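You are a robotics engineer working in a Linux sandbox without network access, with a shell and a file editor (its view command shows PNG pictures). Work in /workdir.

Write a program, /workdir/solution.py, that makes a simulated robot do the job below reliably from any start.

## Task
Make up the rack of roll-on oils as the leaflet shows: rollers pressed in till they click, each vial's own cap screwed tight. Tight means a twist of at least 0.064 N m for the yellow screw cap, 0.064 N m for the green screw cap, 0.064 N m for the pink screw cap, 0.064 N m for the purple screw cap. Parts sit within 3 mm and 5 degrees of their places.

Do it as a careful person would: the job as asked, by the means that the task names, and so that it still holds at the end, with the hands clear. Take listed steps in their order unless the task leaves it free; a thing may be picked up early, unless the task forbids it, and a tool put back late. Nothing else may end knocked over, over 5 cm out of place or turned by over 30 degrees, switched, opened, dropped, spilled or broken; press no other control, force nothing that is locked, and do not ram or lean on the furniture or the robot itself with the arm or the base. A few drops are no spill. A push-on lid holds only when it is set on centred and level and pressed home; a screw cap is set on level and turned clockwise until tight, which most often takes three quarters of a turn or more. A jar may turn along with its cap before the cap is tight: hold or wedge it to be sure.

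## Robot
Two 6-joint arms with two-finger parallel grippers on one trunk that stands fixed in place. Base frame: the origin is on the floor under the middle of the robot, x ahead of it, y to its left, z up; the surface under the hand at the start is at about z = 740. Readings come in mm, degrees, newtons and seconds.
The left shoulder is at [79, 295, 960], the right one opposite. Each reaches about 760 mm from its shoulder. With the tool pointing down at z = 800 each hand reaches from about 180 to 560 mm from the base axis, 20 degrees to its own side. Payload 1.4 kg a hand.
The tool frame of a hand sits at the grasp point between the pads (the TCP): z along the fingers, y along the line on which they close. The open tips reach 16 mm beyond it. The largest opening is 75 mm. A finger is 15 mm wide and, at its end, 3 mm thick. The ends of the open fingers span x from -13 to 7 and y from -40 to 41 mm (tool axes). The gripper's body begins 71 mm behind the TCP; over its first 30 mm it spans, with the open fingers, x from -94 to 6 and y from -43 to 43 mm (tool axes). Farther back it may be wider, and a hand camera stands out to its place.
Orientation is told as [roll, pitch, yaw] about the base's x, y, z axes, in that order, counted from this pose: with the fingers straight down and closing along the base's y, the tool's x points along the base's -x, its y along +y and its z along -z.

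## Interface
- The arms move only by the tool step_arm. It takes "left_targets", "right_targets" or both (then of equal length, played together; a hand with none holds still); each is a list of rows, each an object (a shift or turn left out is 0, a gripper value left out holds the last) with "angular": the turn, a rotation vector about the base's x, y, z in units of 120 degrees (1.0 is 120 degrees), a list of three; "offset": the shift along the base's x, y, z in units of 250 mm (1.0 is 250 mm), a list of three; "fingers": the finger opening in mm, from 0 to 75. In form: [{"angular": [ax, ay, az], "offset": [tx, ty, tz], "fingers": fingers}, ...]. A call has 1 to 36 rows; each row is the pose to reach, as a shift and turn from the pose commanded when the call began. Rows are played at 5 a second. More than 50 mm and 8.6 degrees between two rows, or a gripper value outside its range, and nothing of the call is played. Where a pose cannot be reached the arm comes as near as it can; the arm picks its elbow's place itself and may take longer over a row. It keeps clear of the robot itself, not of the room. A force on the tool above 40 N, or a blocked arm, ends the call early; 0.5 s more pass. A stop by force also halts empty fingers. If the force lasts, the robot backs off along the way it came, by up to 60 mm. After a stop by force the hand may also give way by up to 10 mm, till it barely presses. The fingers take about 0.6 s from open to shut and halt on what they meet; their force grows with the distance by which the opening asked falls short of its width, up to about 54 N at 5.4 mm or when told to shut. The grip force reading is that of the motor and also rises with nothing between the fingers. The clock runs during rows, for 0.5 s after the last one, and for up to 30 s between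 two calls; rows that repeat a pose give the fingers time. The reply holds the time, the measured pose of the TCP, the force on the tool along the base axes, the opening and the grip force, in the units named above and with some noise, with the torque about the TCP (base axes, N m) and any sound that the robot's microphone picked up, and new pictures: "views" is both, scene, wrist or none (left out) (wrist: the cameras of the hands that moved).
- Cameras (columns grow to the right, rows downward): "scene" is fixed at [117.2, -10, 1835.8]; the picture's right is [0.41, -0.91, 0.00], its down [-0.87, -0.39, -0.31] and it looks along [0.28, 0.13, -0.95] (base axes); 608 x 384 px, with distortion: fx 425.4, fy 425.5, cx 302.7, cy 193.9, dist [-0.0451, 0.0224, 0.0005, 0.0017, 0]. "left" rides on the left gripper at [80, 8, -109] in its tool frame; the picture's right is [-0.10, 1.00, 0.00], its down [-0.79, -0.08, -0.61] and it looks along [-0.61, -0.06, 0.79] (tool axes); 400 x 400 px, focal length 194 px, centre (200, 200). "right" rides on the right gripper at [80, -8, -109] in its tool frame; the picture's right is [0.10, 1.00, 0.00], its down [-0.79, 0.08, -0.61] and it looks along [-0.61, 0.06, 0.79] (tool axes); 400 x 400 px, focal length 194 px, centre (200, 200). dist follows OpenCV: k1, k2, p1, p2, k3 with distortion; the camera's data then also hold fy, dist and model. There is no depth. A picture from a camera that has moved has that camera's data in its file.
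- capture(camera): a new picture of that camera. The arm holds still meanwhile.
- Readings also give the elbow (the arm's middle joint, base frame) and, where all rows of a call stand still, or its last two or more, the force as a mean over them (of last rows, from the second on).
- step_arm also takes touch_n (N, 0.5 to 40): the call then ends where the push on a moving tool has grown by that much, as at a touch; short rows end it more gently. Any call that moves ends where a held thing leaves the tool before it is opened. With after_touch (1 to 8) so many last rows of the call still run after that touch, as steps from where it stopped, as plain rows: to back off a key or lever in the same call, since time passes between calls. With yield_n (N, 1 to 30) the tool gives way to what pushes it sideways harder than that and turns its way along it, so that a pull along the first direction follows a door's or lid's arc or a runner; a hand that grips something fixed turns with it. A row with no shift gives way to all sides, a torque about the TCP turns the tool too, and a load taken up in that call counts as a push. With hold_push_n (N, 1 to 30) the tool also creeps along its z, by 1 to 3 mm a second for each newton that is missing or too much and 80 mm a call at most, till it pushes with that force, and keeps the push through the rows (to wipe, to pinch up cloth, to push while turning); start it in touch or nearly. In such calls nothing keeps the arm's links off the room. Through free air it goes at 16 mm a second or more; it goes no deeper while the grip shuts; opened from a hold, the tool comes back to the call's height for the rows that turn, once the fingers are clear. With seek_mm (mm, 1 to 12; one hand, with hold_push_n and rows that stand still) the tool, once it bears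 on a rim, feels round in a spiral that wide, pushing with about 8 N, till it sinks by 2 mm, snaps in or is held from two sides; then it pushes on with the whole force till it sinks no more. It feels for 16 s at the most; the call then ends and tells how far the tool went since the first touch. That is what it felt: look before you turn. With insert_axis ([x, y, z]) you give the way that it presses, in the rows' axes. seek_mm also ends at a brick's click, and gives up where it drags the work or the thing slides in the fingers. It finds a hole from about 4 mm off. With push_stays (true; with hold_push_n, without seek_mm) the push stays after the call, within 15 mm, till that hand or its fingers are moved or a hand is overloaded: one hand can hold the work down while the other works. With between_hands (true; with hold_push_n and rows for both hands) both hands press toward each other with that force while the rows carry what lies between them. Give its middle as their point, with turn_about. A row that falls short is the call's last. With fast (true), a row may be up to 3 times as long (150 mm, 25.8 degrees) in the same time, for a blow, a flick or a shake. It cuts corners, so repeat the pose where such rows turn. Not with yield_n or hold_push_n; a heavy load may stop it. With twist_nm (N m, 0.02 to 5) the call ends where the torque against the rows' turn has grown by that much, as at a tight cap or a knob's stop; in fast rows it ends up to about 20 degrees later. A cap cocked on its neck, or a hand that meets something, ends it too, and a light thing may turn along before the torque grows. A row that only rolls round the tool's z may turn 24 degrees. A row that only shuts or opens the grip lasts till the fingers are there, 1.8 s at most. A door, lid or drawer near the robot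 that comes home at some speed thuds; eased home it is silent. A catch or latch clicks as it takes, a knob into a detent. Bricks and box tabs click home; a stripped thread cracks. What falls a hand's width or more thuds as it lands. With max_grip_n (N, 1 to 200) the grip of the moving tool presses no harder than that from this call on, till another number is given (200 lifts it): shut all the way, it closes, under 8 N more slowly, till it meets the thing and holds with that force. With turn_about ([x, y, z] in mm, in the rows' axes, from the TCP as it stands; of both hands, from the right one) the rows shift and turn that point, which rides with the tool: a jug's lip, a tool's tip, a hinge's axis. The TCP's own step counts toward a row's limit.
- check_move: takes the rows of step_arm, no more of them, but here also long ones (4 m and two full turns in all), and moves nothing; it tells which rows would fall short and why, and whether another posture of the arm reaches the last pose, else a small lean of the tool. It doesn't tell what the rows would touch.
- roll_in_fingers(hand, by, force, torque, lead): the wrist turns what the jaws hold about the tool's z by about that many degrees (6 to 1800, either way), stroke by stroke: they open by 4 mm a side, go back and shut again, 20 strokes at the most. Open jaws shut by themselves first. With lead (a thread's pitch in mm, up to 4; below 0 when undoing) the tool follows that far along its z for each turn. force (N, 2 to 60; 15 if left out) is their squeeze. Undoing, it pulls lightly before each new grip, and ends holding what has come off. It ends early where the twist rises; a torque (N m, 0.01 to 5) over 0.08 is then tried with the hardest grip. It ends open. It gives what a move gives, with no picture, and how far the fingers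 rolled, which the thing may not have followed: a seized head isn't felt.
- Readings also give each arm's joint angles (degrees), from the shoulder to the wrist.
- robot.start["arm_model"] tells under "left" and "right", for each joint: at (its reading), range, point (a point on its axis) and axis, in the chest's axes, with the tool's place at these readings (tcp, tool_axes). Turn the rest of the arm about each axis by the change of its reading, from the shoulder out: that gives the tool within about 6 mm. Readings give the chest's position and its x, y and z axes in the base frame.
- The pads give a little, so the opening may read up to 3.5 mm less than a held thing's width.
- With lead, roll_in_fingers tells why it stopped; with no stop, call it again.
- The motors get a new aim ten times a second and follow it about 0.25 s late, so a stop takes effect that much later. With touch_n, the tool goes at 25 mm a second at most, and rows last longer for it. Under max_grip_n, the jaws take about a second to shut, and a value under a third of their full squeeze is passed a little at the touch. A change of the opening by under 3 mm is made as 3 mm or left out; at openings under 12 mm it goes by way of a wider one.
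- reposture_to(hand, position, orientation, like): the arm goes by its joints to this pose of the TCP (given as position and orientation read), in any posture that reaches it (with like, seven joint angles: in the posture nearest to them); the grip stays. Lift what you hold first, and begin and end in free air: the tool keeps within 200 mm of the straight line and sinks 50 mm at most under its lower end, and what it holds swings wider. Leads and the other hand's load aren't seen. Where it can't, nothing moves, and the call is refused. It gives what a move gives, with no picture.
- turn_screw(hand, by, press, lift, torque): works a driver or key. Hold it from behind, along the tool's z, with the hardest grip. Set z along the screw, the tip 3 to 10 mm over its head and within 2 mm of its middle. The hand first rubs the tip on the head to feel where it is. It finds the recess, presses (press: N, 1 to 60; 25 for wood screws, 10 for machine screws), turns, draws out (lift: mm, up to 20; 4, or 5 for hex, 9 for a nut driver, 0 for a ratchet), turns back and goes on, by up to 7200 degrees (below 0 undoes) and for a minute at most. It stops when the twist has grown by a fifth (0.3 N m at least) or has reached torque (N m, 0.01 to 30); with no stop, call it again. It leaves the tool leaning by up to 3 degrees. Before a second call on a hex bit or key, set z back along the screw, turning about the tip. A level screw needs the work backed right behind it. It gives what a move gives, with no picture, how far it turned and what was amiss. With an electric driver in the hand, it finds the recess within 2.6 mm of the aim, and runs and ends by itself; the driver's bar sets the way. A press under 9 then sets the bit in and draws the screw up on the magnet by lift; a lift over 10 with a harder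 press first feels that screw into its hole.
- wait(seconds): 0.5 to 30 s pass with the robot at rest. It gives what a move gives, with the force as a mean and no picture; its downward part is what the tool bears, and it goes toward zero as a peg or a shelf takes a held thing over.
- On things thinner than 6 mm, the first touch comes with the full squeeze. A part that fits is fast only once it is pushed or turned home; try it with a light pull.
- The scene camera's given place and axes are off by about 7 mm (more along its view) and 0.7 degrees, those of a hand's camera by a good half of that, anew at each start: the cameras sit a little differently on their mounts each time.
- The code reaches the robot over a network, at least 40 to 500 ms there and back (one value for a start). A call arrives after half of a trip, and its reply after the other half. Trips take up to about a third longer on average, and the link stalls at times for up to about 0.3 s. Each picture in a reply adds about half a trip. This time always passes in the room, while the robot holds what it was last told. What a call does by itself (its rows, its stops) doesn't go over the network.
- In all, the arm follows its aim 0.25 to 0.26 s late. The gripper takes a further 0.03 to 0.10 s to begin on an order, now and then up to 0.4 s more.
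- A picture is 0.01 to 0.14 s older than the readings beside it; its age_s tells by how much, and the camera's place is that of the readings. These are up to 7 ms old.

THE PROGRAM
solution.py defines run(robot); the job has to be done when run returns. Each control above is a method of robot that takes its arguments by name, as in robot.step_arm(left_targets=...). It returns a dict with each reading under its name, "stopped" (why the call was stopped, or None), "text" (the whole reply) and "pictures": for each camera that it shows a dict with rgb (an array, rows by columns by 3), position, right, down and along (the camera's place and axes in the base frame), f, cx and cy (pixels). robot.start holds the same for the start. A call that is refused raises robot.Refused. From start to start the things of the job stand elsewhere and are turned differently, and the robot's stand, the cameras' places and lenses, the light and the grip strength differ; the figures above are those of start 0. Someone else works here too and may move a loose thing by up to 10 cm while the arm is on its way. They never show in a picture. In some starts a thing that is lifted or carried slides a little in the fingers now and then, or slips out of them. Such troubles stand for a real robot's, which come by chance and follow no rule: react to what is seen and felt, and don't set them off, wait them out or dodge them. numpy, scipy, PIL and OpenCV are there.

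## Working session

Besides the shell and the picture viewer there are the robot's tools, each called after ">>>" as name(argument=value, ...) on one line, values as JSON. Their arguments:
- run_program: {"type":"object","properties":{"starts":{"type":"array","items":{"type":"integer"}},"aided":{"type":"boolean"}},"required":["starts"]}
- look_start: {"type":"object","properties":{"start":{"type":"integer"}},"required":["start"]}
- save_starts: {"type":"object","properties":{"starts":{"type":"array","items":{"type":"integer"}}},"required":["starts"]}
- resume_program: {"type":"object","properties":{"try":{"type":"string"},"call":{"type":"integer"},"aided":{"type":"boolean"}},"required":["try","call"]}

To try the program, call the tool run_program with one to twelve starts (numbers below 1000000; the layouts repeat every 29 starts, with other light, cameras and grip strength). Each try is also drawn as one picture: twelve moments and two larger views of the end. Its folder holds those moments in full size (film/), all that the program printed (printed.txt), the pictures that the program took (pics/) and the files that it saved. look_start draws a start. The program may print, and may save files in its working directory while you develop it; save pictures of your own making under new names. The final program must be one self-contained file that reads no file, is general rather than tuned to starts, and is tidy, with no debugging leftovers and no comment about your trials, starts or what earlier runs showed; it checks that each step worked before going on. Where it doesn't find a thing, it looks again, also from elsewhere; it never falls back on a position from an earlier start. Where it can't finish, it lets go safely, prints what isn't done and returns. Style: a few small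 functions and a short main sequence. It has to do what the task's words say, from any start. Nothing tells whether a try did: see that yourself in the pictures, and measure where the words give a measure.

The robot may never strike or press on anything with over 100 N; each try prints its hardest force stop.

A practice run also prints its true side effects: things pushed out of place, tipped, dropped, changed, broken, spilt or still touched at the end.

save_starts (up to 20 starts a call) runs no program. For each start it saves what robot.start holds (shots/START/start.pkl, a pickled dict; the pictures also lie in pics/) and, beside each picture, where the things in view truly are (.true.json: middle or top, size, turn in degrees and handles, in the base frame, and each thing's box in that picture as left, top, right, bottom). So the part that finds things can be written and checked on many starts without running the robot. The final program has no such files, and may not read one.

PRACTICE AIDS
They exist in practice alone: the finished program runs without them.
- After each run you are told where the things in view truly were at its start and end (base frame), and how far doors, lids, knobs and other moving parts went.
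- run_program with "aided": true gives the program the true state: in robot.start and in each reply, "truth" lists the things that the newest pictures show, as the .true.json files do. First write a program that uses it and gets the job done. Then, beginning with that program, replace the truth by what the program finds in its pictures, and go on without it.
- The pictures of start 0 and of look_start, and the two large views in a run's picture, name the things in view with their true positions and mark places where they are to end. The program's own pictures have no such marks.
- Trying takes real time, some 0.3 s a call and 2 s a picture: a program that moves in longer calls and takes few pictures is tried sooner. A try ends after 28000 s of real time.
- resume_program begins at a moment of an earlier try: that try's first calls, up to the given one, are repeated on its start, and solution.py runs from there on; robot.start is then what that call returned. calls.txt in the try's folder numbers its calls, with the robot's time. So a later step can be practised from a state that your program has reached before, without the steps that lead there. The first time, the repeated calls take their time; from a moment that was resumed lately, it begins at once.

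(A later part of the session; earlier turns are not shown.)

```bash
cd /workdir/dev; cat src/80_steps.py src/50_arm.py; cat build.py
```

```text
# ---------------------------------------------------------------- the steps of the leaflet

THREAD_TURN, THREAD_PITCH, TIGHT_LAG = 540, 3.0, 0.75
FOOTING, TRIES = 18, 7


def in_rack(bench, kind, colour):
    """Whether a kind of part is over a colour's dot. One that is missing from the table may have dropped in there."""
    missing = [part for part in bench.room.loose(kind) if part.pose is None and part.colour in (colour, 'white')]
    if missing and not bench.room.over(colour, kind):
        bench.review(missing[0], seat_of(kind, colour))
    return bool(bench.room.over(colour, kind))


def choose(room, kind, colour):
    """The loose part for a colour's place; of the rollers, the one nearest to the robot."""
    found = [part for part in room.loose(kind) if part.pose is not None and part.colour in (colour, 'white')]
    if not found:
        raise Trouble(f'no {kind} for the {colour} place is in sight')
    return min(found, key=lambda part: part.middle[0])


def steady_base(bench):
    """Sets the base farther onto the board if it juts out so far that a press on a vial would tip it."""
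    room, base = bench.room, bench.room.box_part('base')
    if room.footing(base.pose) > FOOTING:
        return
    moves = combinations(range(-40, 41, 5), range(-40, 41, 5), range(-15, 16, 5))
    places = np.array([shift(x, y) @ base.pose @ turn(z=angle) for x, y, angle in moves])
    costs = (np.linalg.norm(moves * (1, 1, 2), axis=1) + 9 * np.maximum(FOOTING + 12 - room.footing(places), 0)
             + 9 * np.maximum(20 - room.gaps(places, base.skin(), ('base',))[1], 0))
    place = places[np.argmin(costs)]
    bench.fetch(base, inverse(bench.calibration.box('base')) @ place, ())
    bench.put_down(bench.tool_at(place))
    bench.survey()
    if room.footing(room.box_part('base').pose) <= FOOTING:
        raise Trouble('the base still juts out over the board')


def corner_first(plate, corner):
    """The plate's poses on its way in: one corner dips into the base and finds its walls, then the rest follows."""
    x, y = corner
    tilt = about((x * BOXES['plate'][0], y * BOXES['plate'][1], 0), turn(x=-8 * y) @ turn(y=1.3 * x))
    return np.array([plate @ shift(over * x, over * y, z) @ (tilt if tilted else np.eye(4)) for over, z, tilted in
                     ((-4.5, 14, True), (-4.5, 2, True), (4, 2, True), (4, -1, False), (1.5, -3, False))])


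def seat_plate(bench):
    calibration, seat = bench.calibration, shift(z=LEDGE_Z)
    arm = bench.fetch(bench.room.box_part('plate'), seat, ('base',))
    hold, corners = bench.load.hold, [(1, 1), (-1, 1), (1, -1), (-1, -1)]
    for count in range(4):
        tool = bench.hover(seat, ('base',), 22)
        ways = [corner_first(tool @ hold, corner) @ inverse(hold) for corner in corners]
        costs = np.array([tool_costs(bench.room, arm.side, way, arm.opening, ('base',)).max() for way in ways])
        way = ways[np.argsort(costs)[count % max(np.isfinite(costs).sum(), 1)]]
        arm.ease(way[0])
        arm.play(shaken(arm.through(way[1:], 1.5, 1.5)))
        if arm.tool[2, 3] - tool[2, 3] < 2.5:
            calibration.plate_seated = True
            return bench.release()
        arm.slide(shift(z=25) @ arm.tool, 4)
    raise Trouble('the plate does not drop into the base')


def rack_vial(bench, colour):
    if not in_rack(bench, 'vial', colour):
        vial, seat = choose(bench.room, 'vial', colour), seat_of('vial', colour)
        arm = bench.fetch(vial, seat, ('base',))
        if arm.ease(shift(z=-1) @ bench.lower_in(seat, ('base',), 35, 18, 6), 3) > 6:
            bench.load.seat = None
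            raise Trouble(f'the {vial.name} does not reach the floor of the base')
        bench.release()
        bench.confirm(arm, vial)


def grip_in_rack(arm, part, force):
    """Shuts the fingers on a part in the rack, and feels whether it is there."""
    arm.grip(0, force, 6)
    if arm.opening < WIDTH[part.kind] - 5.5:
        part.seat = None
    if abs(arm.opening - WIDTH[part.kind] + 1) > 3.5:
        raise Trouble(f'the fingers did not close on the {part.name}')


def has_clicked(heard):
    """Whether the sounds tell that a roller went home and did not pop out again."""
    return max(heard.rfind('snap'), heard.rfind('click')) > heard.rfind('pop')


def press_home(arm, roller, tool):
    """Presses on the roller in the fingers, ever harder, till it clicks; then eases off without pulling at it."""
    point, arm.heard, home = carry(inverse(tool), roller.pose[:3, 3]), '', shift(z=-1) @ tool
    try:
        for force in (8, 15, 21, 26):
            already = has_clicked(arm.heard)
            arm.press(home, force, point)
            if already:
                break
        arm.press(home, 3.5, point, 6)
    finally:
        roller.clicked = has_clicked(arm.heard)


def fit_roller(bench, colour):
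    seat, vial = seat_of('roller', colour), bench.room.over(colour, 'vial')
    if not in_rack(bench, 'roller', colour):
        roller = choose(bench.room, 'roller', colour)
        arm = bench.fetch(roller, seat, vial)
        tool = bench.lower_in(seat, vial, 12, 0, 6.3)
        roller.pose = tool @ bench.load.hold
        press_home(arm, roller, tool)
        if not roller.clicked and arm.tool[2, 3] - tool[2, 3] > 5:
            bench.load.seat = None
            raise Trouble(f'the roller does not go into the {colour} vial')
        bench.release()
    roller, = bench.room.over(colour, 'roller')
    if not roller.clicked:
        arm, sweep = bench.take_hold(roller, 26, vial)
        arm.ease(shift(z=3.5) @ sweep[0], 2)
        grip_in_rack(arm, roller, 35)
        press_home(arm, roller, shift(z=1) @ sweep[0])
        arm.grip(WIDTH['roller'] + SPARE['roller'])
        arm.rise()
    if not roller.clicked:
        raise Trouble(f'the roller does not click into the {colour} vial')


def stroke(arm, cap, sweep, force):
    """Grips the cap, bears down so that the vial stays put, and turns. Tells by how much the tool trailed its aim."""
    point, lags = carry(inverse(sweep[0]), cap.pose[:3, 3]), []
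    grip_in_rack(arm, cap, 50)
    arm.press(sweep[0], force, point, 6)
    tools = [shift(z=-THREAD_PITCH * k * SWEEP_STEP / 360) @ tool for k, tool in enumerate(sweep)]
    for part in np.array_split(tools[1:], 3):
        arm.play(shaken([bearing_down(arm.calibration, arm.side, tool, force, point) for tool in part], 0.3, 2))
        lags.append(turn_between(part[-1], arm.tool)[2])
    arm.press(tools[-1], 0, point, 6)
    arm.grip(WIDTH['cap'] + SPARE['cap'])
    return np.array(lags)


def screw_cap(bench, colour):
    seat, below = seat_of('cap', colour), bench.room.over(colour)
    if not in_rack(bench, 'cap', colour):
        cap = choose(bench.room, 'cap', colour)
        arm = bench.fetch(cap, seat, below)
        bench.lower_in(seat, below, 25, -1.5, 4.7)
        bench.release()
        bench.confirm(arm, cap)
    cap, = bench.room.over(colour, 'cap')
    arm, sweep = bench.take_hold(cap, 28, below)
    angle = SWEEP_STEP * (len(sweep) - 1)
    for turned in range(0, 2 * THREAD_TURN + 200, angle):
        sunk = shift(z=-THREAD_PITCH * min(turned, THREAD_TURN) / 360) @ sweep
        if turned:
            arm.play(arm.through(sunk[::-1], 20, 7))
            arm.ease(sunk[0])
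        lags = stroke(arm, cap, sunk, 28 if turned + angle > THREAD_TURN else 17)
        if turned + angle >= THREAD_TURN + 120 and lags.mean() > TIGHT_LAG:
            break
    else:
        raise Trouble(f'the {cap.name} does not get tight')
    arm.rise()
    bench.confirm(arm, cap)


def persist(bench, step, *details):
    """Does a step; after trouble it lets go, looks the table over and tries again. Tells whether it is done."""
    for bench.failures in range(TRIES):
        try:
            if bench.unsure:
                bench.let_go()
                bench.survey()
            bench.unsure = False
            step(bench, *details)
            return True
        except (Trouble, bench.refused) as trouble:
            print(f'Trouble: {trouble}.')
            bench.unsure = True
    return False


def run(robot):
    bench = Bench(robot)
    persist(bench, steady_base)
    colours = COLOURS if persist(bench, seat_plate) else ()
    undone = [] if colours else ['the plate is not in the base, and the rack is empty']
    for step, lack in ((rack_vial, 'is not in the rack'), (fit_roller, 'has no roller clicked in'), (screw_cap, 'is not capped tight')):
        done = [colour for colour in colours if persist(bench, step, colour)]
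        undone += [f'the {colour} vial {lack}' for colour in colours if colour not in done]
        colours = done
    bench.retire()
    print('Not done: ' + '; '.join(undone) + '.' if undone else 'The rack is made up.')
# ---------------------------------------------------------------- moving an arm

STIFFNESS = np.radians([80.0, 80, 80, 10, 10, 10])
SHAKE = np.array([0.45, 1.1, -1.1, 0.6, 0.55, 0.6])
HOVER = 45.0
PARKED = {side: tool_pose((230, 500 * side, 960), 50 * side) for side in HAND}


def joint_path(side, corners, step=35):
    """Even steps of the joints from the first corner through the others, each short enough for a row."""
    path = []
    for start, end in zip(corners, corners[1:]):
        poses = [forward(side, q)[0] for q in np.linspace(start, end, 5)]
        longest = max(max(np.linalg.norm(b[:3, 3] - a[:3, 3]) / step, np.linalg.norm(turn_between(a, b)) / 7.5)
                      for a, b in zip(poses, poses[1:]))
        path += list(np.linspace(start, end, int(4 * longest) + 2)[1:])
    return path


def between(poses, step, degrees=5.0):
    """Even steps on straight lines from the first pose through the others."""
    steps = []
    for start, end in zip(poses, poses[1:]):
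        count = int(max(np.linalg.norm(end[:3, 3] - start[:3, 3]) / step, np.linalg.norm(turn_between(start, end)) / degrees)) + 1
        steps += [blend(start, end, k / count) for k in range(1, count + 1)]
    return steps


def shaken(path, strength=0.6, fading=8):
    """A path with a slight shaking that keeps the joints from sticking, and that dies away at the path's end."""
    rows = [*path, *[path[-1]] * fading]
    shares = [strength] * len(path) + list(np.linspace(0, 0.8, fading)[::-1])
    return [q + SHAKE * share * (-1) ** k for k, (q, share) in enumerate(zip(rows, shares))]


def yielding(side, pose, point):
    """How far the joints give for each newton that lifts a point of the tool, and the most that is not felt as a block."""
    q = backward(side, pose)
    joints = forward(side, q)[1]
    give = np.cross(joints[:, 1], carry(pose, point) - joints[:, 0])[:, 2] / 1000 / STIFFNESS
    return give, min(11.5 / np.abs(give).max(), 132 / np.linalg.norm((forward(side, q + give)[0] - pose)[:3, 3]))


def bearing_down(calibration, side, pose, force, point):
    """The aim at which the soft joints keep the tool at a pose while a point of it pushes down with a force."""
    give, most = yielding(side, pose, point)
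    return calibration.readings(side, pose) - give * min(force, most)


class Arm:
    """Takes true poses, sends the rows that lead there and keeps the newest readings."""

    def __init__(self, robot, side, calibration):
        self.robot, self.side, self.name, self.calibration = robot, side, HAND[side], calibration
        self.cast, self.heard = None, ''
        self.note(robot.start)
        self.home = self.q
        self.reposture(PARKED[side])

    def reposture(self, read):
        """Goes to a pose as the motors read it, which also makes sure of where the arm aims."""
        axes = (read @ FINGERS_DOWN)[:3, :3]
        angles = np.degrees([np.arctan2(axes[2, 1], axes[2, 2]), -np.arcsin(axes[2, 0]), np.arctan2(axes[1, 0], axes[0, 0])])
        self.note(self.robot.reposture_to(hand=self.name, position=read[:3, 3].tolist(), orientation=angles.tolist()))
        self.aim = backward(self.side, read)

    def note(self, reply):
        roll, pitch, yaw = reply[f'{self.name}_orientation']
        read = shift(*reply[f'{self.name}_position']) @ turn(z=yaw) @ turn(y=pitch) @ turn(x=roll) @ FINGERS_DOWN
        self.q = backward(self.side, read)
        if np.isnan(self.q).any():
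            self.q = np.delete(reply[f'{self.name}_joint angles'], 2)
        self.opening = reply[f'{self.name}_grip_width']
        self.heard += str(reply.get('heard') or '')
        self.reply = reply

    @property
    def tool(self):
        return self.calibration.tool(self.side, self.q)

    def play(self, path, fingers=None, **options):
        """Plays joint angles as rows."""
        for first in range(0, len(path), 36):
            start, part = forward(self.side, self.aim)[0], path[first:first + 36]
            rows = [{'offset': list((pose[:3, 3] - start[:3, 3]) / 250), 'angular': list(turn_between(start, pose) / 120),
                     **({} if fingers is None else {'fingers': float(fingers)})}
                    for pose in (forward(self.side, q)[0] for q in part)]
            self.note(self.robot.step_arm(**{f'{self.name}_targets': rows}, **options))
            self.aim = part[-1]
            if self.reply['stopped'] or any(words in self.reply['text'] for words in ('out of reach', 'the measured one')):
                self.aim = self.q
                raise Trouble(f"the {self.name} arm was stopped: {self.reply['stopped'] or 'out of reach'}")

    def paced(self, path):
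        """A path with more rows where the joints' errors change, since these follow only slowly."""
        corners = [self.aim, *path]
        drifts = self.calibration.drift(self.side, np.array([forward(self.side, q)[0] for q in corners]))
        counts = np.minimum(np.abs(np.diff(drifts, axis=0)).max(1) / 0.8, 20).astype(int) + 1
        return [q for start, end, count in zip(corners, path, counts) for q in np.linspace(start, end, count + 1)[1:]]

    def through(self, poses, step, degrees=5.0):
        """The joints' path on straight lines from where the arm aims through poses."""
        start = self.calibration.tool(self.side, self.aim)
        return self.paced([self.calibration.readings(self.side, pose) for pose in between([start, *poses], step, degrees)])

    def slide(self, pose, step=12, fingers=None):
        path = self.through([pose], step)
        self.play(path + path[-1:], fingers)

    def ease(self, pose, step=6, fingers=None):
        """Goes straight to a pose and comes to rest right there. Tells how far above it the tool has stayed."""
        self.play(shaken(self.through([pose], step)), fingers)
        return self.tool[2, 3] - pose[2, 3]

    def rise(self, step=6):
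        """Goes straight up to hovering height, or as near to that as the arm reaches."""
        poses = np.array([shift(z=share * HOVER) @ self.tool for share in (1, 0.7, 0.4)])
        self.play(shaken(self.through([poses[np.argmax(self.calibration.leeway(self.side, poses) > -3)]], step), fading=1))

    def press(self, pose, force, point, rows=4):
        aim = bearing_down(self.calibration, self.side, pose, force, point)
        self.play(shaken(list(np.linspace(self.aim, aim, rows + 1)[1:]), 0.5, 4))

    def grip(self, opening, force=200, rows=3):
        self.play([self.aim] * rows, min(opening, 75), max_grip_n=force)

    def picture(self):
        reply = self.robot.capture(camera=self.name)
        picture = Picture(self.side, reply['pictures'][self.name]['rgb'], self.q, self.opening, self.cast)
        self.cast = picture.cast
        self.calibration.place(picture)
        return picture


import sys,glob,os
src=''.join(open(f).read() for f in sorted(glob.glob('/workdir/dev/src/[0-9]*.py')))
open('/workdir/dev/lib.py','w').write(src)
if len(sys.argv)>1:
    extra='' if sys.argv[1]=='final' else ''.join('\n\n'+open('/workdir/dev/'+f).read() for f in ['devhooks.py']+sys.argv[1:])
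    head='' if sys.argv[1]=='final' else "import os\nos.environ['OMP_NUM_THREADS']=os.environ['OPENBLAS_NUM_THREADS']='1'\n"
    open('/workdir/solution.py','w').write(head+src.rstrip()+'\n'+extra)
```

```bash
cd /workdir/dev; cat src/60_room.py src/65_parts.py
```

```text
# ---------------------------------------------------------------- room to move

# Foot, top and radius of the cylinders that each kind of part fills; its frame lies in the middle of its foot.
CYLINDERS = {'vial': ((0, 59, 14.5), (59, 74, 9.7)), 'roller': ((0, 8, 6.6), (8, 22, 8.4)), 'cap': ((0, 29, 13),)}
LENGTH = {'vial': 74.0, 'roller': 22.0, 'cap': 29.0, 'plate': 14.0, 'base': 28.0}
LEAFLET_HALF_WIDTH, LEAFLET_LEAN, TRUNK_FRONT, TRUNK_TOP, TABLE_FRONT = 210, 36, 195, 885, 215
PAD_END = TIP_Z + 2.4
SEAT_Z = {'vial': FLOOR_Z, 'roller': 821.0, 'cap': 822.5}


def seat_of(kind, colour):
    return shift(SLOT_X[colour], 0, SEAT_Z[kind])


@dataclass(eq=False)
class Part:
    """A part with its pose, if that is known; in the rack, its seat is its pose in the base's frame."""
    kind: str
    colour: str
    pose: np.ndarray = None
    seat: np.ndarray = None
    clicked: bool = False

    @property
    def name(self):
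        return f'{self.colour} {self.kind}' if self.colour in COLOURS else self.kind

    @property
    def middle(self):
        return carry(self.pose, UP * LENGTH[self.kind] / 2)

    def skin(self):
        """Points on its outside, in its own frame."""
        if self.kind in BOXES:
            length, width = BOXES[self.kind][:2]
            return box_corners(np.linspace(-length, length, 20), (-width, 0, width), (0,))
        return np.concatenate([ring(8) * radius + UP * z for foot, top, radius in CYLINDERS[self.kind]
                               for z in np.linspace(foot, top, int((top - foot) / 15) + 2)])


def hand_skin(opening, side):
    """Points on the outside of the fingers, the gripper's body, the wrist and the camera."""
    corners = finger_corners(opening, (0, 5, 10, 16, 23, 31, 42, 55, 68, 82))
    corners[:, 0, :, 2] = PAD_END
    across = [corners[:, :, 1] + share * (corners[:, :, 2] - corners[:, :, 1]) for share in (0.25, 0.5, 0.75)]
    body = box_corners(np.linspace(-94, 6, 7), np.linspace(-45, 45, 6), (-68,))
    sides = box_corners((-94, -44, 6), (-45, 0, 45), (-100,))
    heel = box_corners((-94,), (-45, 0, 45), (-52, -115))
    wrist = [ring(8) * 36 + (-44, 0, z) for z in (-130, -170, -200)]
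    camera = carry(camera_mount(side), box_corners((-17, 0, 17), (-15, 0, 15), (2, -24)))
    rod = box_corners((10, 25, 40, 55), (8 * side,), (-118,))
    return np.concatenate([points.reshape(-1, 3) for points in (corners, *across, body, sides, heel, *wrist, camera, rod)])


def motor_skin():
    """Points on the motor that stands out from the wrist, in the frame that wrist_frames gives."""
    return np.concatenate([carry(turn(y=90), ring(12) * 33) - (out, 0, 0) for out in (44, 60, 76, 93)])


def wrist_frames(side, tools):
    """For each pose of the tool, the frame of the wrist ahead of its last joint."""
    spins = [turn(z=side * angle) for angle in np.nan_to_num(backward(side, tools)[:, 5])]
    return tools @ shift(*-WRIST_TO_TCP) @ np.reshape(spins, (-1, 4, 4))


def outside(excess):
    """The distance from a box, given how far a point lies beyond it along each axis."""
    return np.sqrt(sum(np.maximum(each, 0) ** 2 for each in excess)) + np.minimum(np.maximum.reduce(excess), 0)


class Room:
    """What stands where."""

    def __init__(self, calibration):
        self.calibration = calibration
        self.parts = [Part(kind, 'white' if kind == 'roller' else colour) for kind in ('cap', 'vial', 'roller') for colour in COLOURS]
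        self.leaflet = shift(x=760) @ turn(z=-90)

    def loose(self, kind=None):
        return [part for part in self.parts if part.seat is None and kind in (None, part.kind)]

    def over(self, colour, kind=None):
        """The parts that sit over a colour's dot."""
        return tuple(part for part in self.parts if part.seat is not None and kind in (None, part.kind)
                     and part.seat[0, 3] == SLOT_X[colour])

    def follow_base(self):
        for part in self.parts:
            if part.seat is not None:
                part.pose = self.calibration.box('base') @ part.seat

    def ground(self, places, radius=0.0):
        """The height of what parts rest on at places: the table, the board or the holes of the block."""
        heights = np.full(len(places), TABLE_Z)
        for name, height, inset in (('board', BOARD_Z, -0.7 * radius), ('block', BLOCK_FLOOR_Z, 8)):
            local = carry(inverse(self.calibration.box(name)), places * (1, 1, 0))
            heights[(np.abs(local[:, :2]) + inset < BOXES[name][:2]).all(1)] = height
        return heights

    def box_part(self, name):
        return Part(name, 'brown', self.calibration.box(name) @ shift(z=BOARD_Z))

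    def footing(self, bases):
        """For each pose of the base: how far inside the board's rim its outermost dot lies."""
        dots = (inverse(self.calibration.box('board')) @ bases)[..., :2, :] @ np.array([(x, 0, 0, 1) for x in SLOT_X.values()]).T
        return (np.reshape(BOXES['board'][:2], (2, 1)) - np.abs(dots)).min((-1, -2))

    def corners(self, name):
        length, width, foot, top = BOXES[name]
        return carry(self.calibration.box(name), box_corners((-length, length), (-width, width), (foot, top)))

    def from_box(self, name, points):
        length, width, _, top = BOXES[name]
        x, y, z = carry(inverse(self.calibration.box(name)), points).T
        top = RACK_TOP if name == 'base' and self.calibration.plate_seated else top
        return outside([np.abs(x) - length, np.abs(y) - width, z - top])

    def from_ground(self, points):
        return np.minimum.reduce([points[:, 2] - TABLE_Z, self.from_box('board', points), self.from_box('block', points)])

    def from_leaflet(self, points):
        along, behind, z = carry(inverse(self.leaflet), points).T
        lean = np.radians(LEAFLET_LEAN)
        return outside([np.abs(along) - LEAFLET_HALF_WIDTH - 10, (z - TABLE_Z) * np.sin(lean) - behind * np.cos(lean)])

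    def from_things(self, points, but=()):
        """The distance of each point from the nearest thing that stands on the board or the table."""
        distance = np.minimum(self.from_leaflet(points), outside([points[:, 0] - TRUNK_FRONT, points[:, 2] - TRUNK_TOP]))
        low = np.flatnonzero(points[:, 2] < 880)
        for name in self.calibration.boxes - {'board', *but}:
            distance[low] = np.minimum(distance[low], self.from_box(name, points[low]))
        for part in self.parts:
            if part.pose is not None and part not in but:
                near = low[(np.abs(points[low] - part.middle) < 70).all(1)]
                x, y, z = carry(inverse(part.pose), points[near]).T
                for foot, top, radius in CYLINDERS[part.kind]:
                    distance[near] = np.minimum(distance[near], outside([np.hypot(x, y) - radius, foot - z, z - top]))
        return distance

    def is_taken(self, part, pose):
        """Whether something else is where a part's middle would be at a pose."""
        return self.from_things(replace(part, pose=pose).middle[None], (part, 'block'))[0] < 4

    def in_sight(self, part, eyes):
        """For each eye, whether nothing stands between it and a part."""
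        lines = part.middle + unit(eyes - part.middle)[:, None] * np.arange(20, 121, 10)[:, None]
        return self.from_things(lines.reshape(-1, 3), (part,)).reshape(len(eyes), 11).min(1) > 5

    def gaps(self, poses, skin, but=()):
        """For each pose of a skin, its least distance from the ground and from other things."""
        points = (skin @ poses[:, :3, :3].transpose(0, 2, 1) + poses[:, None, :3, 3]).reshape(-1, 3)
        return (self.from_ground(points).reshape(len(poses), len(skin)).min(1),
                self.from_things(points, but).reshape(len(poses), len(skin)).min(1))

    def hand_gaps(self, side, tools, opening, but=()):
        """The same for the hand and the wrist at poses of the tool."""
        return np.minimum(self.gaps(tools, hand_skin(opening, side), but), self.gaps(wrist_frames(side, tools), motor_skin()))


# ---------------------------------------------------------------- finding the round parts

# Each kind's surface as turned stretches: their look, then radius and height at the start and at the end.
SURFACES = {'vial': (('oil', 0, 2, 12.5, 2), ('oil', 12.5, 2, 12.5, 30.5), ('band', 14.6, 30.5, 14.6, 52.5), ('oil', 12.5, 51, 0, 51)),
            'cap': (('dim', 0, 0, 10.5, 0), ('plain', 10.5, 0, 12.9, 0), ('plain', 12.9, 0, 12.9, 29), ('plain', 12.9, 29, 0, 29)),
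            'roller': (('plain', 0, 0, 6.4, 0), ('plain', 6.6, 0, 6.6, 8), ('plain', 6.6, 8, 8.4, 8), ('plain', 8.4, 8, 8.4, 16.5),
                       ('plain', 8.4, 16.5, 5, 18.5), ('dim', 4.6, 18.5, 3.3, 20.7), ('dim', 3.3, 20.7, 0, 22))}
WIDEST = {'vial': (14.6, 30.5, 52.5), 'cap': (12.9, 0, 29), 'roller': (8.4, 8, 16.5)}

# What shows as edges on the opaque kinds: circles, by radius and height, and the flanks of cylinders.
RIMS = {'cap': ((10.2, 0), (12.8, 0), (12.8, 29)), 'roller': ((5.8, 0), (6.4, 8), (8.5, 8), (8.5, 17.2), (5, 18))}
FLANKS = {'cap': ((0, 29, 12.8),), 'roller': ((0.5, 8, 6.4), (8, 17.2, 8.5))}

# How well pictures must agree with a part in the rack, with a loose part close by, and with one that is searched for.
IN_SEAT = {'vial': -0.3, 'cap': -0.2, 'roller': 0.1}
FAIR = {'vial': 0.1, 'cap': 0.15, 'roller': -0.1}
FOUND = {'vial': 0.55, 'cap': 0.5, 'roller': 0.4}
COLOUR_SHARE = 0.12

# The tilts at which each kind comes to rest, with the height of its middle above the ground.
LEANING_VIAL = ((40, 37.7), (55, 33.1), (70, 26.3))
RESTS = {'vial': ((0, 37), (90, 14.5)), 'cap': ((0, 14.5), (90, 13), (180, 14.5)),
         'roller': ((0, 11), (90, 8.4), (135, 9.2), (180, 11))}


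@cache
def surface(kind, pitch):
    """Points on a kind's surface, their outward normals with the length of their area, and their looks."""
    points, normals, looks = [], [], []
    for look, *ends in SURFACES[kind]:
        start, end = np.reshape(ends, (2, 2))
        count = int(np.linalg.norm(end - start) / pitch) + 1
        outward, up = (end - start)[::-1] * (1, -1) / count
        for k in range(count):
            radius, z = start + (end - start) * (k + 0.5) / count
            around = carry(turn(z=137.5 * k), ring(int(2 * np.pi * radius / pitch) + 4))
            points.append(around * radius + UP * z)
            normals.append((around * outward + UP * up) * 2 * np.pi * radius / len(around))
            looks += [look] * len(around)
    return np.concatenate(points).astype(np.float32), np.concatenate(normals).astype(np.float32), np.array(looks)


def in_view(kind, poses, picture, pitch):
    """For each pose and each point of a kind's surface: its pixel, and how many pixels it stands for."""
    points, normals, _ = surface(kind, pitch)
    radius, foot, top = WIDEST[kind]
    views = (inverse(poses) @ picture.camera).astype(np.float32)
    rays = views[:, None, :3, 3] - points
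    seen = -rays @ views[:, :3, :3]
    depth = np.maximum(seen[..., 2], 20)
    pixels = seen[..., :2] * (FOCAL / depth[..., None]) + CENTRE
    share = (np.clip(points[:, 2], foot, top) - points[:, 2]) / (rays[..., 2] + 1e-6)
    hidden = (share > 0) & (np.hypot(*(points[:, :2] + share[..., None] * rays[..., :2]).T).T < radius)
    return pixels, np.maximum((rays * normals).sum(2), 0) * FOCAL ** 2 / depth ** 3 * ~hidden * sample(picture.free, pixels)


def agreement(part, poses, pictures, pitch, lenient=False, shifts=0):
    """For each pose: by how many pixels the pictures' colours speak for a part there, and how many it would cover."""
    looks = surface(part.kind, pitch)[2]
    votes, area = np.zeros((2, len(poses)))
    for picture in pictures:
        pixels, weight = in_view(part.kind, poses, picture, pitch)
        pixels = pixels + shifts
        own = picture.layers[part.colour]
        layers = {**picture.layers, 'plain': own, 'dim': np.maximum(own, 0.8 * picture.layers['dark'])}
        shown = np.zeros_like(weight)
        for look in set(looks):
            shown[:, looks == look] = sample(layers[look], pixels[:, looks == look])
        if lenient and part.kind == 'vial':
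            shown = np.maximum(shown, 0.75 * sample(np.maximum(layers['pale'], layers['glare']), pixels))
        area += weight.sum(1)
        votes += (weight * (2 * shown - 1)).sum(1)
    return votes, area


def outline(kind, views):
    """The edges that show from each view: their pixels, and their course as a complex number, in pixels."""
    eyes, around = views[:, None, :3, 3], ring(28)
    pieces = [(around * radius + UP * z, np.cross(UP, around) * radius * 2 * np.pi / 28) for radius, z in RIMS[kind]]
    for foot, top, radius in FLANKS[kind]:
        heights, step = np.linspace(foot + 1, top - 1, int(top - foot) // 2, retstep=True)
        for sign in (1, -1):
            angle = np.arctan2(eyes[..., 1], eyes[..., 0]) + sign * np.arccos(radius / np.hypot(eyes[..., 0], eyes[..., 1]).clip(radius))
            pieces.append((np.dstack([np.cos(angle), np.sin(angle), 0 * angle]) * radius + heights[:, None] * UP, UP * step))
    points, steps = (np.concatenate(each, 1) for each in zip(*(np.broadcast_arrays(*piece, eyes)[:2] for piece in pieces)))
    x, y, z = (points + unit(eyes - points) * np.reshape((1, 3, 6, 11), (4, 1, 1, 1))).T
    hidden = np.any([(np.hypot(x, y) < radius - 0.1) & (z > foot + 0.05) & (z < top - 0.05) for foot, top, radius in FLANKS[kind]], (0, 3)).T
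    pixels = project(views, points)
    return pixels, (project(views, points + 0.1 * steps) - pixels) @ (10, 10j) * ~hidden


def cap_end(views, picture, shifts):
    """For each view of a cap: above 0 if the end that faces it looks as it should. Only the closed end is evenly lit."""
    height = views[:, 2, 3] - LENGTH['cap'] / 2
    disc = np.concatenate([ring(12) * radius for radius in (3, 6, 8.5)]) + UP * LENGTH['cap'] * (height > 0)[:, None, None]
    pixels = project(views, disc) + shifts
    facing = (np.abs(height) - LENGTH['cap'] / 2) / np.linalg.norm(views[:, :3, 3], axis=1)
    uneven = np.clip((sample(picture.light, pixels).std(1) - 0.09) / 0.025, -2, 1)
    return -np.sign(height) * uneven * ramp(facing, 0.15, 0.45) * sample(picture.clear, pixels).min(1)


def evidence(part, poses, pictures, slack=0.0):
    """For each pose: how much the pictures speak for a part there, and how much they could. Each may be off by the slack.

    The glass of a vial counts by its colours alone, the other kinds mostly by their edges."""
    if part.kind == 'vial':
        return np.array(agreement(part, poses, pictures, 1.2))
    total = np.zeros((2, len(poses)))
    for picture in pictures:
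        views = inverse(poses) @ picture.camera
        pixels, courses = outline(part.kind, views)
        scale = FOCAL / np.linalg.norm(views[0, :3, 3])
        shifts = 0.8 * combinations(*[np.arange(-int(slack * scale / 0.8), int(slack * scale / 0.8) + 1)] * 2)
        lengths = np.abs(courses) * sample(picture.clear, pixels)
        doubled = -np.exp(2j * np.angle(courses)) * lengths
        votes = np.einsum('pskc,cpk->ps', sample(picture.edges, pixels[:, None] + shifts[:, None]), [doubled.real, doubled.imag])
        best = shifts[votes.argmax(1), None]
        total += votes.max(1) - 0.55 * lengths.sum(1), lengths.sum(1)
        total += COLOUR_SHARE * np.array(agreement(part, poses, [picture], WIDEST[part.kind][0] / 5, shifts=best))
        if part.kind == 'cap' and slack:
            total[0] += 20 * scale * cap_end(views, picture, best)
    return total


def likeness(part, pictures, slack=4):
    """How much the pictures look like a part at its pose: up to about 1 if it is there, down to -1 if not."""
    poses, pictures = part.pose[None], best_views(pictures, part.middle, 5)
    votes, most = np.ravel(agreement(part, poses, pictures, 1.8, lenient=True) if part.kind == 'vial' else evidence(part, poses, pictures, slack))
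    return (votes - 10) / (most + 10)


def band_colours(vial, pictures):
    """The share of a vial's band that shows each colour."""
    counts, area, band = np.zeros(len(COLOURS)), 30.0, surface('vial', 1.0)[2] == 'band'
    for picture in best_views(pictures, vial.middle, 8):
        pixels, weight = (each[0, band] for each in in_view('vial', vial.pose[None], picture, 1.0))
        counts += [weight @ sample(picture.layers[colour], pixels) for colour in COLOURS]
        area += weight.sum()
    return counts / area


def resting(room, kind, rest, places):
    """The poses of a part at rest, with its middle and heading at places."""
    (tilt, height), poses = rest, np.zeros((len(places), 4, 4))
    cos, sin = np.cos(np.radians(places[:, 2])), np.sin(np.radians(places[:, 2]))
    poses[:, 0, 0], poses[:, 0, 1], poses[:, 1, 0], poses[:, 1, 1], poses[:, 2, 2], poses[:, 3, 3] = cos, -sin, sin, cos, 1, 1
    poses[:, :2, 3], poses[:, 2, 3] = places[:, :2], room.ground(places, WIDEST[kind][0]) + height
    return poses @ turn(y=tilt) @ shift(z=-LENGTH[kind] / 2)


def climb(score, start, steps, rounds):
    """Seeks the highest score near start, with ever shorter steps."""
    best, moves = np.array(start, float), combinations(*[(0, -step, step) if step else (0,) for step in steps])
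    for _ in range(4 * rounds):
        k = np.argmax(score(best + moves))
        best += moves[k]
        if k == 0:
            moves, rounds = moves / 2, rounds - 1
        if rounds == 0:
            break
    return best


def best_views(pictures, point, count):
    """The pictures that show a point largest."""
    shown = [p for p in pictures if sample(p.clear, project(p.camera, point + 12 * ring(6))).mean() > 0.6]
    return sorted(shown, key=lambda p: np.linalg.norm(p.camera[:3, 3] - point))[:count]


def fit_colours(room, part, rest, spot, pictures):
    """The middle and heading, near a spot, at which the colours speak most for a part at one of its rests."""
    turns = rest[0] % 180 > 0

    def score(places):
        return agreement(part, resting(room, part.kind, rest, places), pictures, WIDEST[part.kind][0] / 3.2)[0]

    places = combinations((-8, 0, 8), (-8, 0, 8), range(0, 360 if turns else 1, 20)) + (*spot[:2], 0)
    places[:, :2] -= 4.5 * turns * np.c_[np.cos(np.radians(places[:, 2])), np.sin(np.radians(places[:, 2]))]
    return climb(score, places[np.argmax(score(places))], (4, 4, 10 * turns), 2 if turns else 4)


def fit_vial(room, vial, spot, pictures):
    pitch, found = WIDEST['vial'][0] / 8, []
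    for rest in RESTS['vial'] + (LEANING_VIAL if room.from_leaflet(np.r_[spot[:2], 790][None])[0] < 85 else ()):
        def score(places):
            return agreement(vial, resting(room, 'vial', rest, places), pictures, pitch)[0]

        rough, turns = fit_colours(room, vial, rest, spot, pictures), rest[0] > 0
        found += [resting(room, 'vial', rest, climb(score, rough + (0, 0, flip), (1.6, 1.6, 8 * turns), 4)[None])[0]
                  for flip in (0, 180)[:1 + turns]]
    votes, area = agreement(vial, np.array(found), pictures, pitch)
    return found[np.argmax(votes / (area + 1) ** 0.7)]


def fit_at_rest(room, part, spot, pictures):
    """The pose at rest near a spot that the pictures speak for most."""
    pictures = best_views(pictures, spot, 6)
    if part.kind == 'vial':
        return fit_vial(room, part, spot, pictures)
    x, y, _ = fit_colours(room, part, RESTS[part.kind][0], spot, pictures)
    poses = np.concatenate([resting(room, part.kind, rest, combinations(x, y, range(0, 360 if rest[0] % 180 else 1, 12)))
                            for rest in RESTS[part.kind]])
    return poses[np.argmax(evidence(part, poses, pictures, 5.5)[0])]


def settle(part, pose, pictures):
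    """A pose at rest, shifted and turned about the vertical to where the pictures speak for it most."""
    middle = carry(pose, UP * LENGTH[part.kind] / 2)

    def poses(moves):
        return np.array([shift(x, y) @ about(middle, turn(z=angle)) @ pose for x, y, angle in moves])

    def score(moves):
        return evidence(part, poses(moves), pictures)[0]

    near = combinations(*[(0,) if part.kind == 'vial' else np.arange(-6.4, 6.5, 0.8)] * 2, (0,))
    return poses([climb(score, near[np.argmax(score(near))], (0.8, 0.8, 4 * (abs(pose[2, 2]) < 0.99)), 3)])[0]


def has_slid(part, hold, picture):
    """Whether a held part shows farther out along the fingers than where it was taken."""
    slides = np.arange(-6, 22, 0.75)
    votes, most = evidence(part, picture.tool @ np.array([shift(z=slide) for slide in slides]) @ hold, [picture])
    return votes[slides > 5].max() > votes[slides < 4].max() + 0.2 * (most.mean() + 10)


def apart(room, part, pictures):
    """The pictures without what could be taken for a part: the base, the leaflet and other parts of like colour."""
    bodies = [room.corners('base')]
    if part.kind != 'vial':
        reach = LEAFLET_HALF_WIDTH + 5
        bodies.append(carry(room.leaflet @ shift(0, -3, TABLE_Z) @ turn(x=-LEAFLET_LEAN), box_corners((-reach, reach), (0,), (0, 120))))
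    bodies += [carry(other.pose, other.skin()) for other in room.parts if other is not part and other.pose is not None
               and (other.colour == part.colour or 'vial' in (part.kind, other.kind))]
    return [picture.without(bodies) for picture in pictures]


def search_part(room, part, pictures):
    """A part's pose anywhere on the table, or None."""
    def blurred(image, width):
        return cv2.GaussianBlur(image, (0, 0), width / CELL)

    places = np.dstack([GRID, np.full(GRID.shape[:2], 760)]).reshape(-1, 3)
    near_board = (np.abs(carry(inverse(room.calibration.box('board')), places)[:, :2]) < (490, 330)).all(1)
    pictures, radius = apart(room, part, pictures), WIDEST[part.kind][0]
    layer, levels = ('oil', (760, 785)) if part.kind == 'vial' else (part.colour, (758,))
    heat = np.max([blurred(image, 0.6 * radius) - blurred(image, 2 * radius) for image in (mosaic(pictures, z, layer) for z in levels)], 0)
    heat *= (near_board & (room.from_leaflet(places) > 0) & (places[:, 0] > TABLE_FRONT)).reshape(heat.shape)
    best = (FOUND[part.kind], None)
    for _ in range(3):
        spot, peak = places[np.argmax(heat)], heat.max()
        heat[np.linalg.norm(GRID - spot[:2], axis=-1) < 25] = 0
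        found = replace(part, pose=settle(part, fit_at_rest(room, part, spot, pictures), best_views(pictures, spot, 3)))
        if not room.is_taken(part, found.pose):
            best = max(best, (likeness(found, pictures) + peak, found.pose), key=lambda fit: fit[0])
        if best[0] > FOUND[part.kind] + 0.3:
            break
    return best[1]
```

```bash
cd /workdir/dev; cat src/68_plan.py; cat tr.py; ls /workdir; ls /workdir/runs 2>/dev/null | tail -15
```

```text
# ---------------------------------------------------------------- planning grips

MOVE_COST, SWEEP_STEP = 4.0, 6
WIDTH = {'vial': 29.0, 'roller': 16.8, 'cap': 25.8, 'plate': 25.5, 'base': 56.0}
SPARE = {'vial': 14.0, 'roller': 12.0, 'cap': 13.0, 'plate': 24.5, 'base': 19.0}

# Where the fingers may hold each kind: the height on its axis, how far that lies from their ends and from their
# front, and the cost of that choice.
HOLDS = {'vial': ((50, 13, 8, 0), (44, 9, 8, 1)), 'roller': ((15.5, 4, 8, 0), (14, 3, 5, 2)),
         'cap': ((19, 11, 8, 0), (16, 7, 7, 1)), 'plate': ((14, 7, 8, 0),), 'base': ((20, 9, 8, 0),)}


@dataclass
class Grip:
    """A way to hold a part. A loose grip takes it round its middle, however it lies."""
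    hold: np.ndarray
    opening: float
    lean: float
    cost: float
    loose: bool = False

    def frame(self, part):
        """What hold places in the tool's frame."""
        return shift(*part.middle) if self.loose else part.pose


def holding(height, depth, inset, lean):
    return shift(FINGER_FRONT - inset, 0, PAD_END - depth) @ inverse(tool_pose((0, 0, height), 0, lean))


def grips(kind):
    """The ways to hold a kind: the plate by its middle bridge, the others across their middle."""
    leans = range(0, 46, 5) if kind in BOXES else (*range(-50, 61, 5), *range(70, 141, 10), *range(-140, -59, 10))
    across = turn(z=90 if kind == 'plate' else 0)
    return [Grip(holding(height, depth, inset, lean) @ across, WIDTH[kind] + SPARE[kind], lean, cost)
            for lean in leans for height, depth, inset, cost in HOLDS[kind]]


def loose_grips(part):
    """The ways to take a part with the fingers' lowest corner: right below its middle, or higher up if it stands."""
    width, stands, ways = WIDTH[part.kind], part.pose[2, 2] > 0.99, []
    opening = width + SPARE[part.kind] if stands else min(np.hypot(width, LENGTH[part.kind]) + 9, 75)
    for lean in (*range(0, 40, 5), *np.arange(40, 61, 1.25)):
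        for share, cost in ((0.85, 0), (0.65, 1), (0.45, 3), (0.2, 6)):
            depth = share * width / 2 / (np.cos(np.radians(lean)) + np.sin(np.radians(lean)))
            ways.append(Grip(holding(5.5 * stands, depth, np.clip(depth, 4, 8), lean), opening, lean, cost, True))
    return ways


def tool_costs(room, side, tools, opening, but, slack=0):
    """How awkward each pose of the tool is; infinite where it is out of reach or where the hand meets something."""
    leeway = np.minimum(*(room.calibration.leeway(side, shift(z=up) @ tools) for up in (0, HOVER)))
    costs = np.where((leeway > 3 - slack) & (tools[:, 2, 2] < -0.4), 8 * (np.maximum(18 - leeway, 0) / 15) ** 2, np.inf)
    tried = np.isfinite(costs)
    ground, things = room.hand_gaps(side, tools[tried], opening, but)
    joints = backward(side, tools[tried])
    costs[tried] += (np.where((ground > -max(slack, 1.5)) & (things > 2), 10 * ramp(ground, 3, -3) ** 2.5 + 8 * ramp(things, 12, 2) ** 2, np.inf)
                     + (joints[:, 5] / 100) ** 2 + ((joints[:, 4] - 90) / 60) ** 2 + (tools[tried][:, 2, 1] / 0.25) ** 2)
    return costs


def best_tools(room, side, part, frame, ways, but=()):
    """For each way to hold a part in a frame: the best pose of the tool round the frame's axis, and its cost."""
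    spins = np.array([turn(z=angle) for angle in ((0, 180) if part.kind in BOXES else np.arange(0, 360, 7.5))])
    tools = frame @ spins @ inverse(np.array([way.hold for way in ways]))[:, None]
    in_block = ('block',) * int(room.ground(frame[None, :3, 3])[0] == BLOCK_FLOOR_Z)
    costs = tool_costs(room, side, tools.reshape(-1, 4, 4), ways[0].opening, (part, part.kind, *in_block, *but), 3 * ways[0].loose)
    costs = costs.reshape(len(ways), len(spins))
    return tools[np.arange(len(ways)), costs.argmin(1)], costs.min(1)


def grip_costs(room, part, frame, ways, but=()):
    """The cost of each way to hold a part in a frame, for each arm."""
    return np.array([best_tools(room, side, part, frame, ways, but)[1] + [way.cost / 2 for way in ways] for side in HAND])


def free_spots(room, part, count):
    """Level places within easy reach of both arms that lie well away from other things and from each other."""
    spots = combinations(range(300, 561, 20), range(-240, 241, 20), (BOARD_Z + 10,))
    level = np.ptp([room.ground(spots + LENGTH[part.kind] * 0.8 * way) for way in ring(8)], axis=0) == 0
    merit = np.minimum(room.from_things(spots, (part,)), 90) - 0.15 * np.linalg.norm(spots - (330, 0, 760), axis=1) - 999 * ~level
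    chosen = []
    for _ in range(count):
        chosen.append(spots[np.argmax(merit)])
        merit[np.linalg.norm(spots - chosen[-1], axis=1) < 90] = -999
    return np.array(chosen) * (1, 1, 0)


def routes(room, part, goal, but, ways):
    """Places to take a part to, and the whole cost of reaching a goal by way of each place, arm and first grip.

    The last move starts upright. Where that needs it, the part is stood up on a free spot, or first laid down there."""
    last = np.array([((way.lean - 10) / 11) ** 2 + 2 * way.cost if 0 <= way.lean <= 45 else np.inf for way in ways])
    places, tables = [goal], [grip_costs(room, part, goal, ways, but) + last]
    start = grip_costs(room, part, part.pose, ways)
    for tier in range(1 if part.kind in BOXES else 3):
        if tier:
            spots = free_spots(room, part, 4 // tier)
            spots = np.concatenate([spots + UP * heading for heading in range(0, 360 if tier == 2 else 1, 45)])
            places += list(resting(room, part.kind, RESTS[part.kind][tier - 1], spots))
            tables += [grip_costs(room, part, pose, ways) for pose in places[len(tables):]]
        links = (np.array([start, *tables[1:]])[:, None] + np.array(tables)) + MOVE_COST
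        links[[pose[2, 2] < 0.99 for pose in (part.pose, *places[1:])], 0] = np.inf
        links[0, 1:][[np.abs((place - part.pose)[:3, 2:] * (60, 1)).max() < 20 for place in places[1:]]] = np.inf
        onward = np.r_[0, np.full(len(places) - 1, np.inf)]
        for _ in range(3):
            onward[1:] = (links[1:].min((2, 3)) + onward).min(1)
        total = links[0] + onward[:, None, None]
        if total.min() < MOVE_COST * (tier + 2.2):
            break
    return places, total


def hauls(room, part, ways):
    """Free spots to bring a part to as it lies, and the cost of each spot, arm and loose grip."""
    spots = free_spots(room, part, 3)
    above = part.middle[2] - room.ground(part.middle[None], WIDTH[part.kind] / 2)[0]
    places = [shift(x, y, z + above) for (x, y, _), z in zip(spots, room.ground(spots))]
    return places, grip_costs(room, part, shift(*part.middle), ways) + np.array([grip_costs(room, part, place, ways) for place in places])


def next_move(room, part, goal, but, boldness):
    """The arm, the grip and the place of the first move on the way to a goal. Boldness lets costlier ones have a turn."""
    ways = grips(part.kind)
    places, total = routes(room, part, goal, but, ways)
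    if not np.isfinite(total.min()) and part.kind not in BOXES:
        ways = loose_grips(part)
        places, total = hauls(room, part, ways)
    if not np.isfinite(total.min()):
        raise Trouble(f'there is no way to grip the {part.name}')
    whim = np.random.default_rng(boldness).random(total.shape) * min(boldness, 4)
    place, side, way = np.unravel_index(np.argmin(total + whim), total.shape)
    return list(HAND)[side], ways[way], places[place]


def next_view(room, part, side, taken):
    """The arm and the pose of its tool for a close look at a part, from a side that the pictures taken lack."""
    rays = unit(combinations((-0.45, 0, 0.45), (-0.2, -0.55), (1,)))
    spots = (rays[:, None] * np.array([120, 145, 175, 215, 260, 320])[:, None]).reshape(-1, 3)
    best = (-np.inf, None, None)
    for hand in HAND:
        axes = np.array([tool_pose((0, 0, 0), heading, lean) for heading, lean in combinations(range(-150, 151, 25), (-25, -5, 15, 35))])
        tools = np.repeat(axes, len(spots), 0)
        tools[:, :3, 3] = part.middle - (carry(camera_mount(hand), spots) @ axes[:, :3, :3].transpose(0, 2, 1)).reshape(-1, 3)
        tools = tools[room.calibration.leeway(hand, tools) > 8]
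        sights = (tools @ camera_mount(hand))[:, :3, 3] - part.middle
        way = unit(sights)
        roomy = room.hand_gaps(hand, tools, 75).min(0) > 25
        nearest = np.max([way @ unit(picture.camera[:3, 3] - part.middle) for picture in taken] + [np.full(len(way), 0.6)], 0)
        merit = (np.minimum(np.abs(way @ part.pose[:3, 2]), 0.6) - 4 * np.maximum(nearest, 0.7) - np.linalg.norm(sights, axis=1) / 120
                 + 0.25 * (hand == side) - np.abs(backward(hand, tools)[:, 5]) / 400 - 20 * np.maximum(0.5 - way[:, 2], 0))
        merit[~(room.in_sight(part, part.middle + sights) & roomy)] = -np.inf
        if len(merit) and merit.max() > best[0]:
            best = merit.max(), hand, tools[np.argmax(merit)]
    if best[1] is None:
        raise Trouble(f'there is no way to look at the {part.name}')
    return best[1:]


def best_sweep(room, part, force, but):
    """The arm and the poses of its tool on a long clockwise turn round a part in the rack, fit to bear down with a force."""
    height, depth, inset, _ = HOLDS[part.kind][0]
    spins, best = np.array([turn(z=angle) for angle in np.arange(270, -270, -SWEEP_STEP)]), (-np.inf, None, None)
    for side in HAND:
        for lean in range(0, 36, 5):
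            hold = holding(height, depth, inset, lean)
            tools = shift(*part.pose[:3, 3]) @ spins @ inverse(hold)
            good = np.isfinite(tool_costs(room, side, tools, WIDTH[part.kind] + SPARE[part.kind], (part, *but)))
            good[good] = room.calibration.leeway(side, tools[good]) > 7
            lack = np.zeros(len(tools))
            for k in np.flatnonzero(good):
                aim = bearing_down(room.calibration, side, tools[k], force, hold[:3, 3])
                good[k] = np.minimum(aim - JOINT_LOW, JOINT_HIGH - aim).min() > 3
                lack[k] = max(force - yielding(side, tools[k], hold[:3, 3])[1], 0)
            sixth = np.nan_to_num(backward(side, tools)[:, 5])
            for run in np.split(np.arange(len(good)), np.flatnonzero(np.diff(good) | (np.abs(np.diff(sixth)) > 30)) + 1):
                spare = max(len(run) - 190 // SWEEP_STEP, 0) // 2
                run = run[spare:len(run) - spare]
                merit = len(run) * SWEEP_STEP - 3 * lean - 8 * lack[run].mean()
                if good[run[0]] and len(run) > 4 and merit > best[0]:
                    best = merit, side, tools[run]
    if best[1] is None:
        raise Trouble(f'there is no way to grip the {part.name} in the rack')
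    return best[1:]


import sys,glob
# tr.py RUN [n] : lines before each trouble ; tr.py RUN a b : call range
d=glob.glob(f'/workdir/runs/{sys.argv[1]}')[0];L=[l.rstrip()[:175] for l in open(d+'/trace.txt')]
if len(sys.argv)>3:
    for l in L:
        if int(sys.argv[2])<=int(l.split()[0])<=int(sys.argv[3]) and (len(sys.argv)>4 or '   ease' not in l): print(l[:4]+l[10:])
else:
    n=int(sys.argv[2]) if len(sys.argv)>2 else 4;keep=set()
    for k,l in enumerate(L):
        if 'TROUBLE' in l: keep|=set(range(k-n,k+1))
        if ' odd ' in l or 'missing' in l or '!!' in l and 'snap' not in l: keep.add(k)
    for k in sorted(keep): print(L[k][:4]+L[k][10:])
dev
pics
runs
shots
solution.py
start0
view
034_start143
035_start130
036_start130
037_start130
037_start131
037_start132
037_start134
037_start135
037_start136
037_start137
037_start138
037_start140
037_start141
037_start142
037_start147
```

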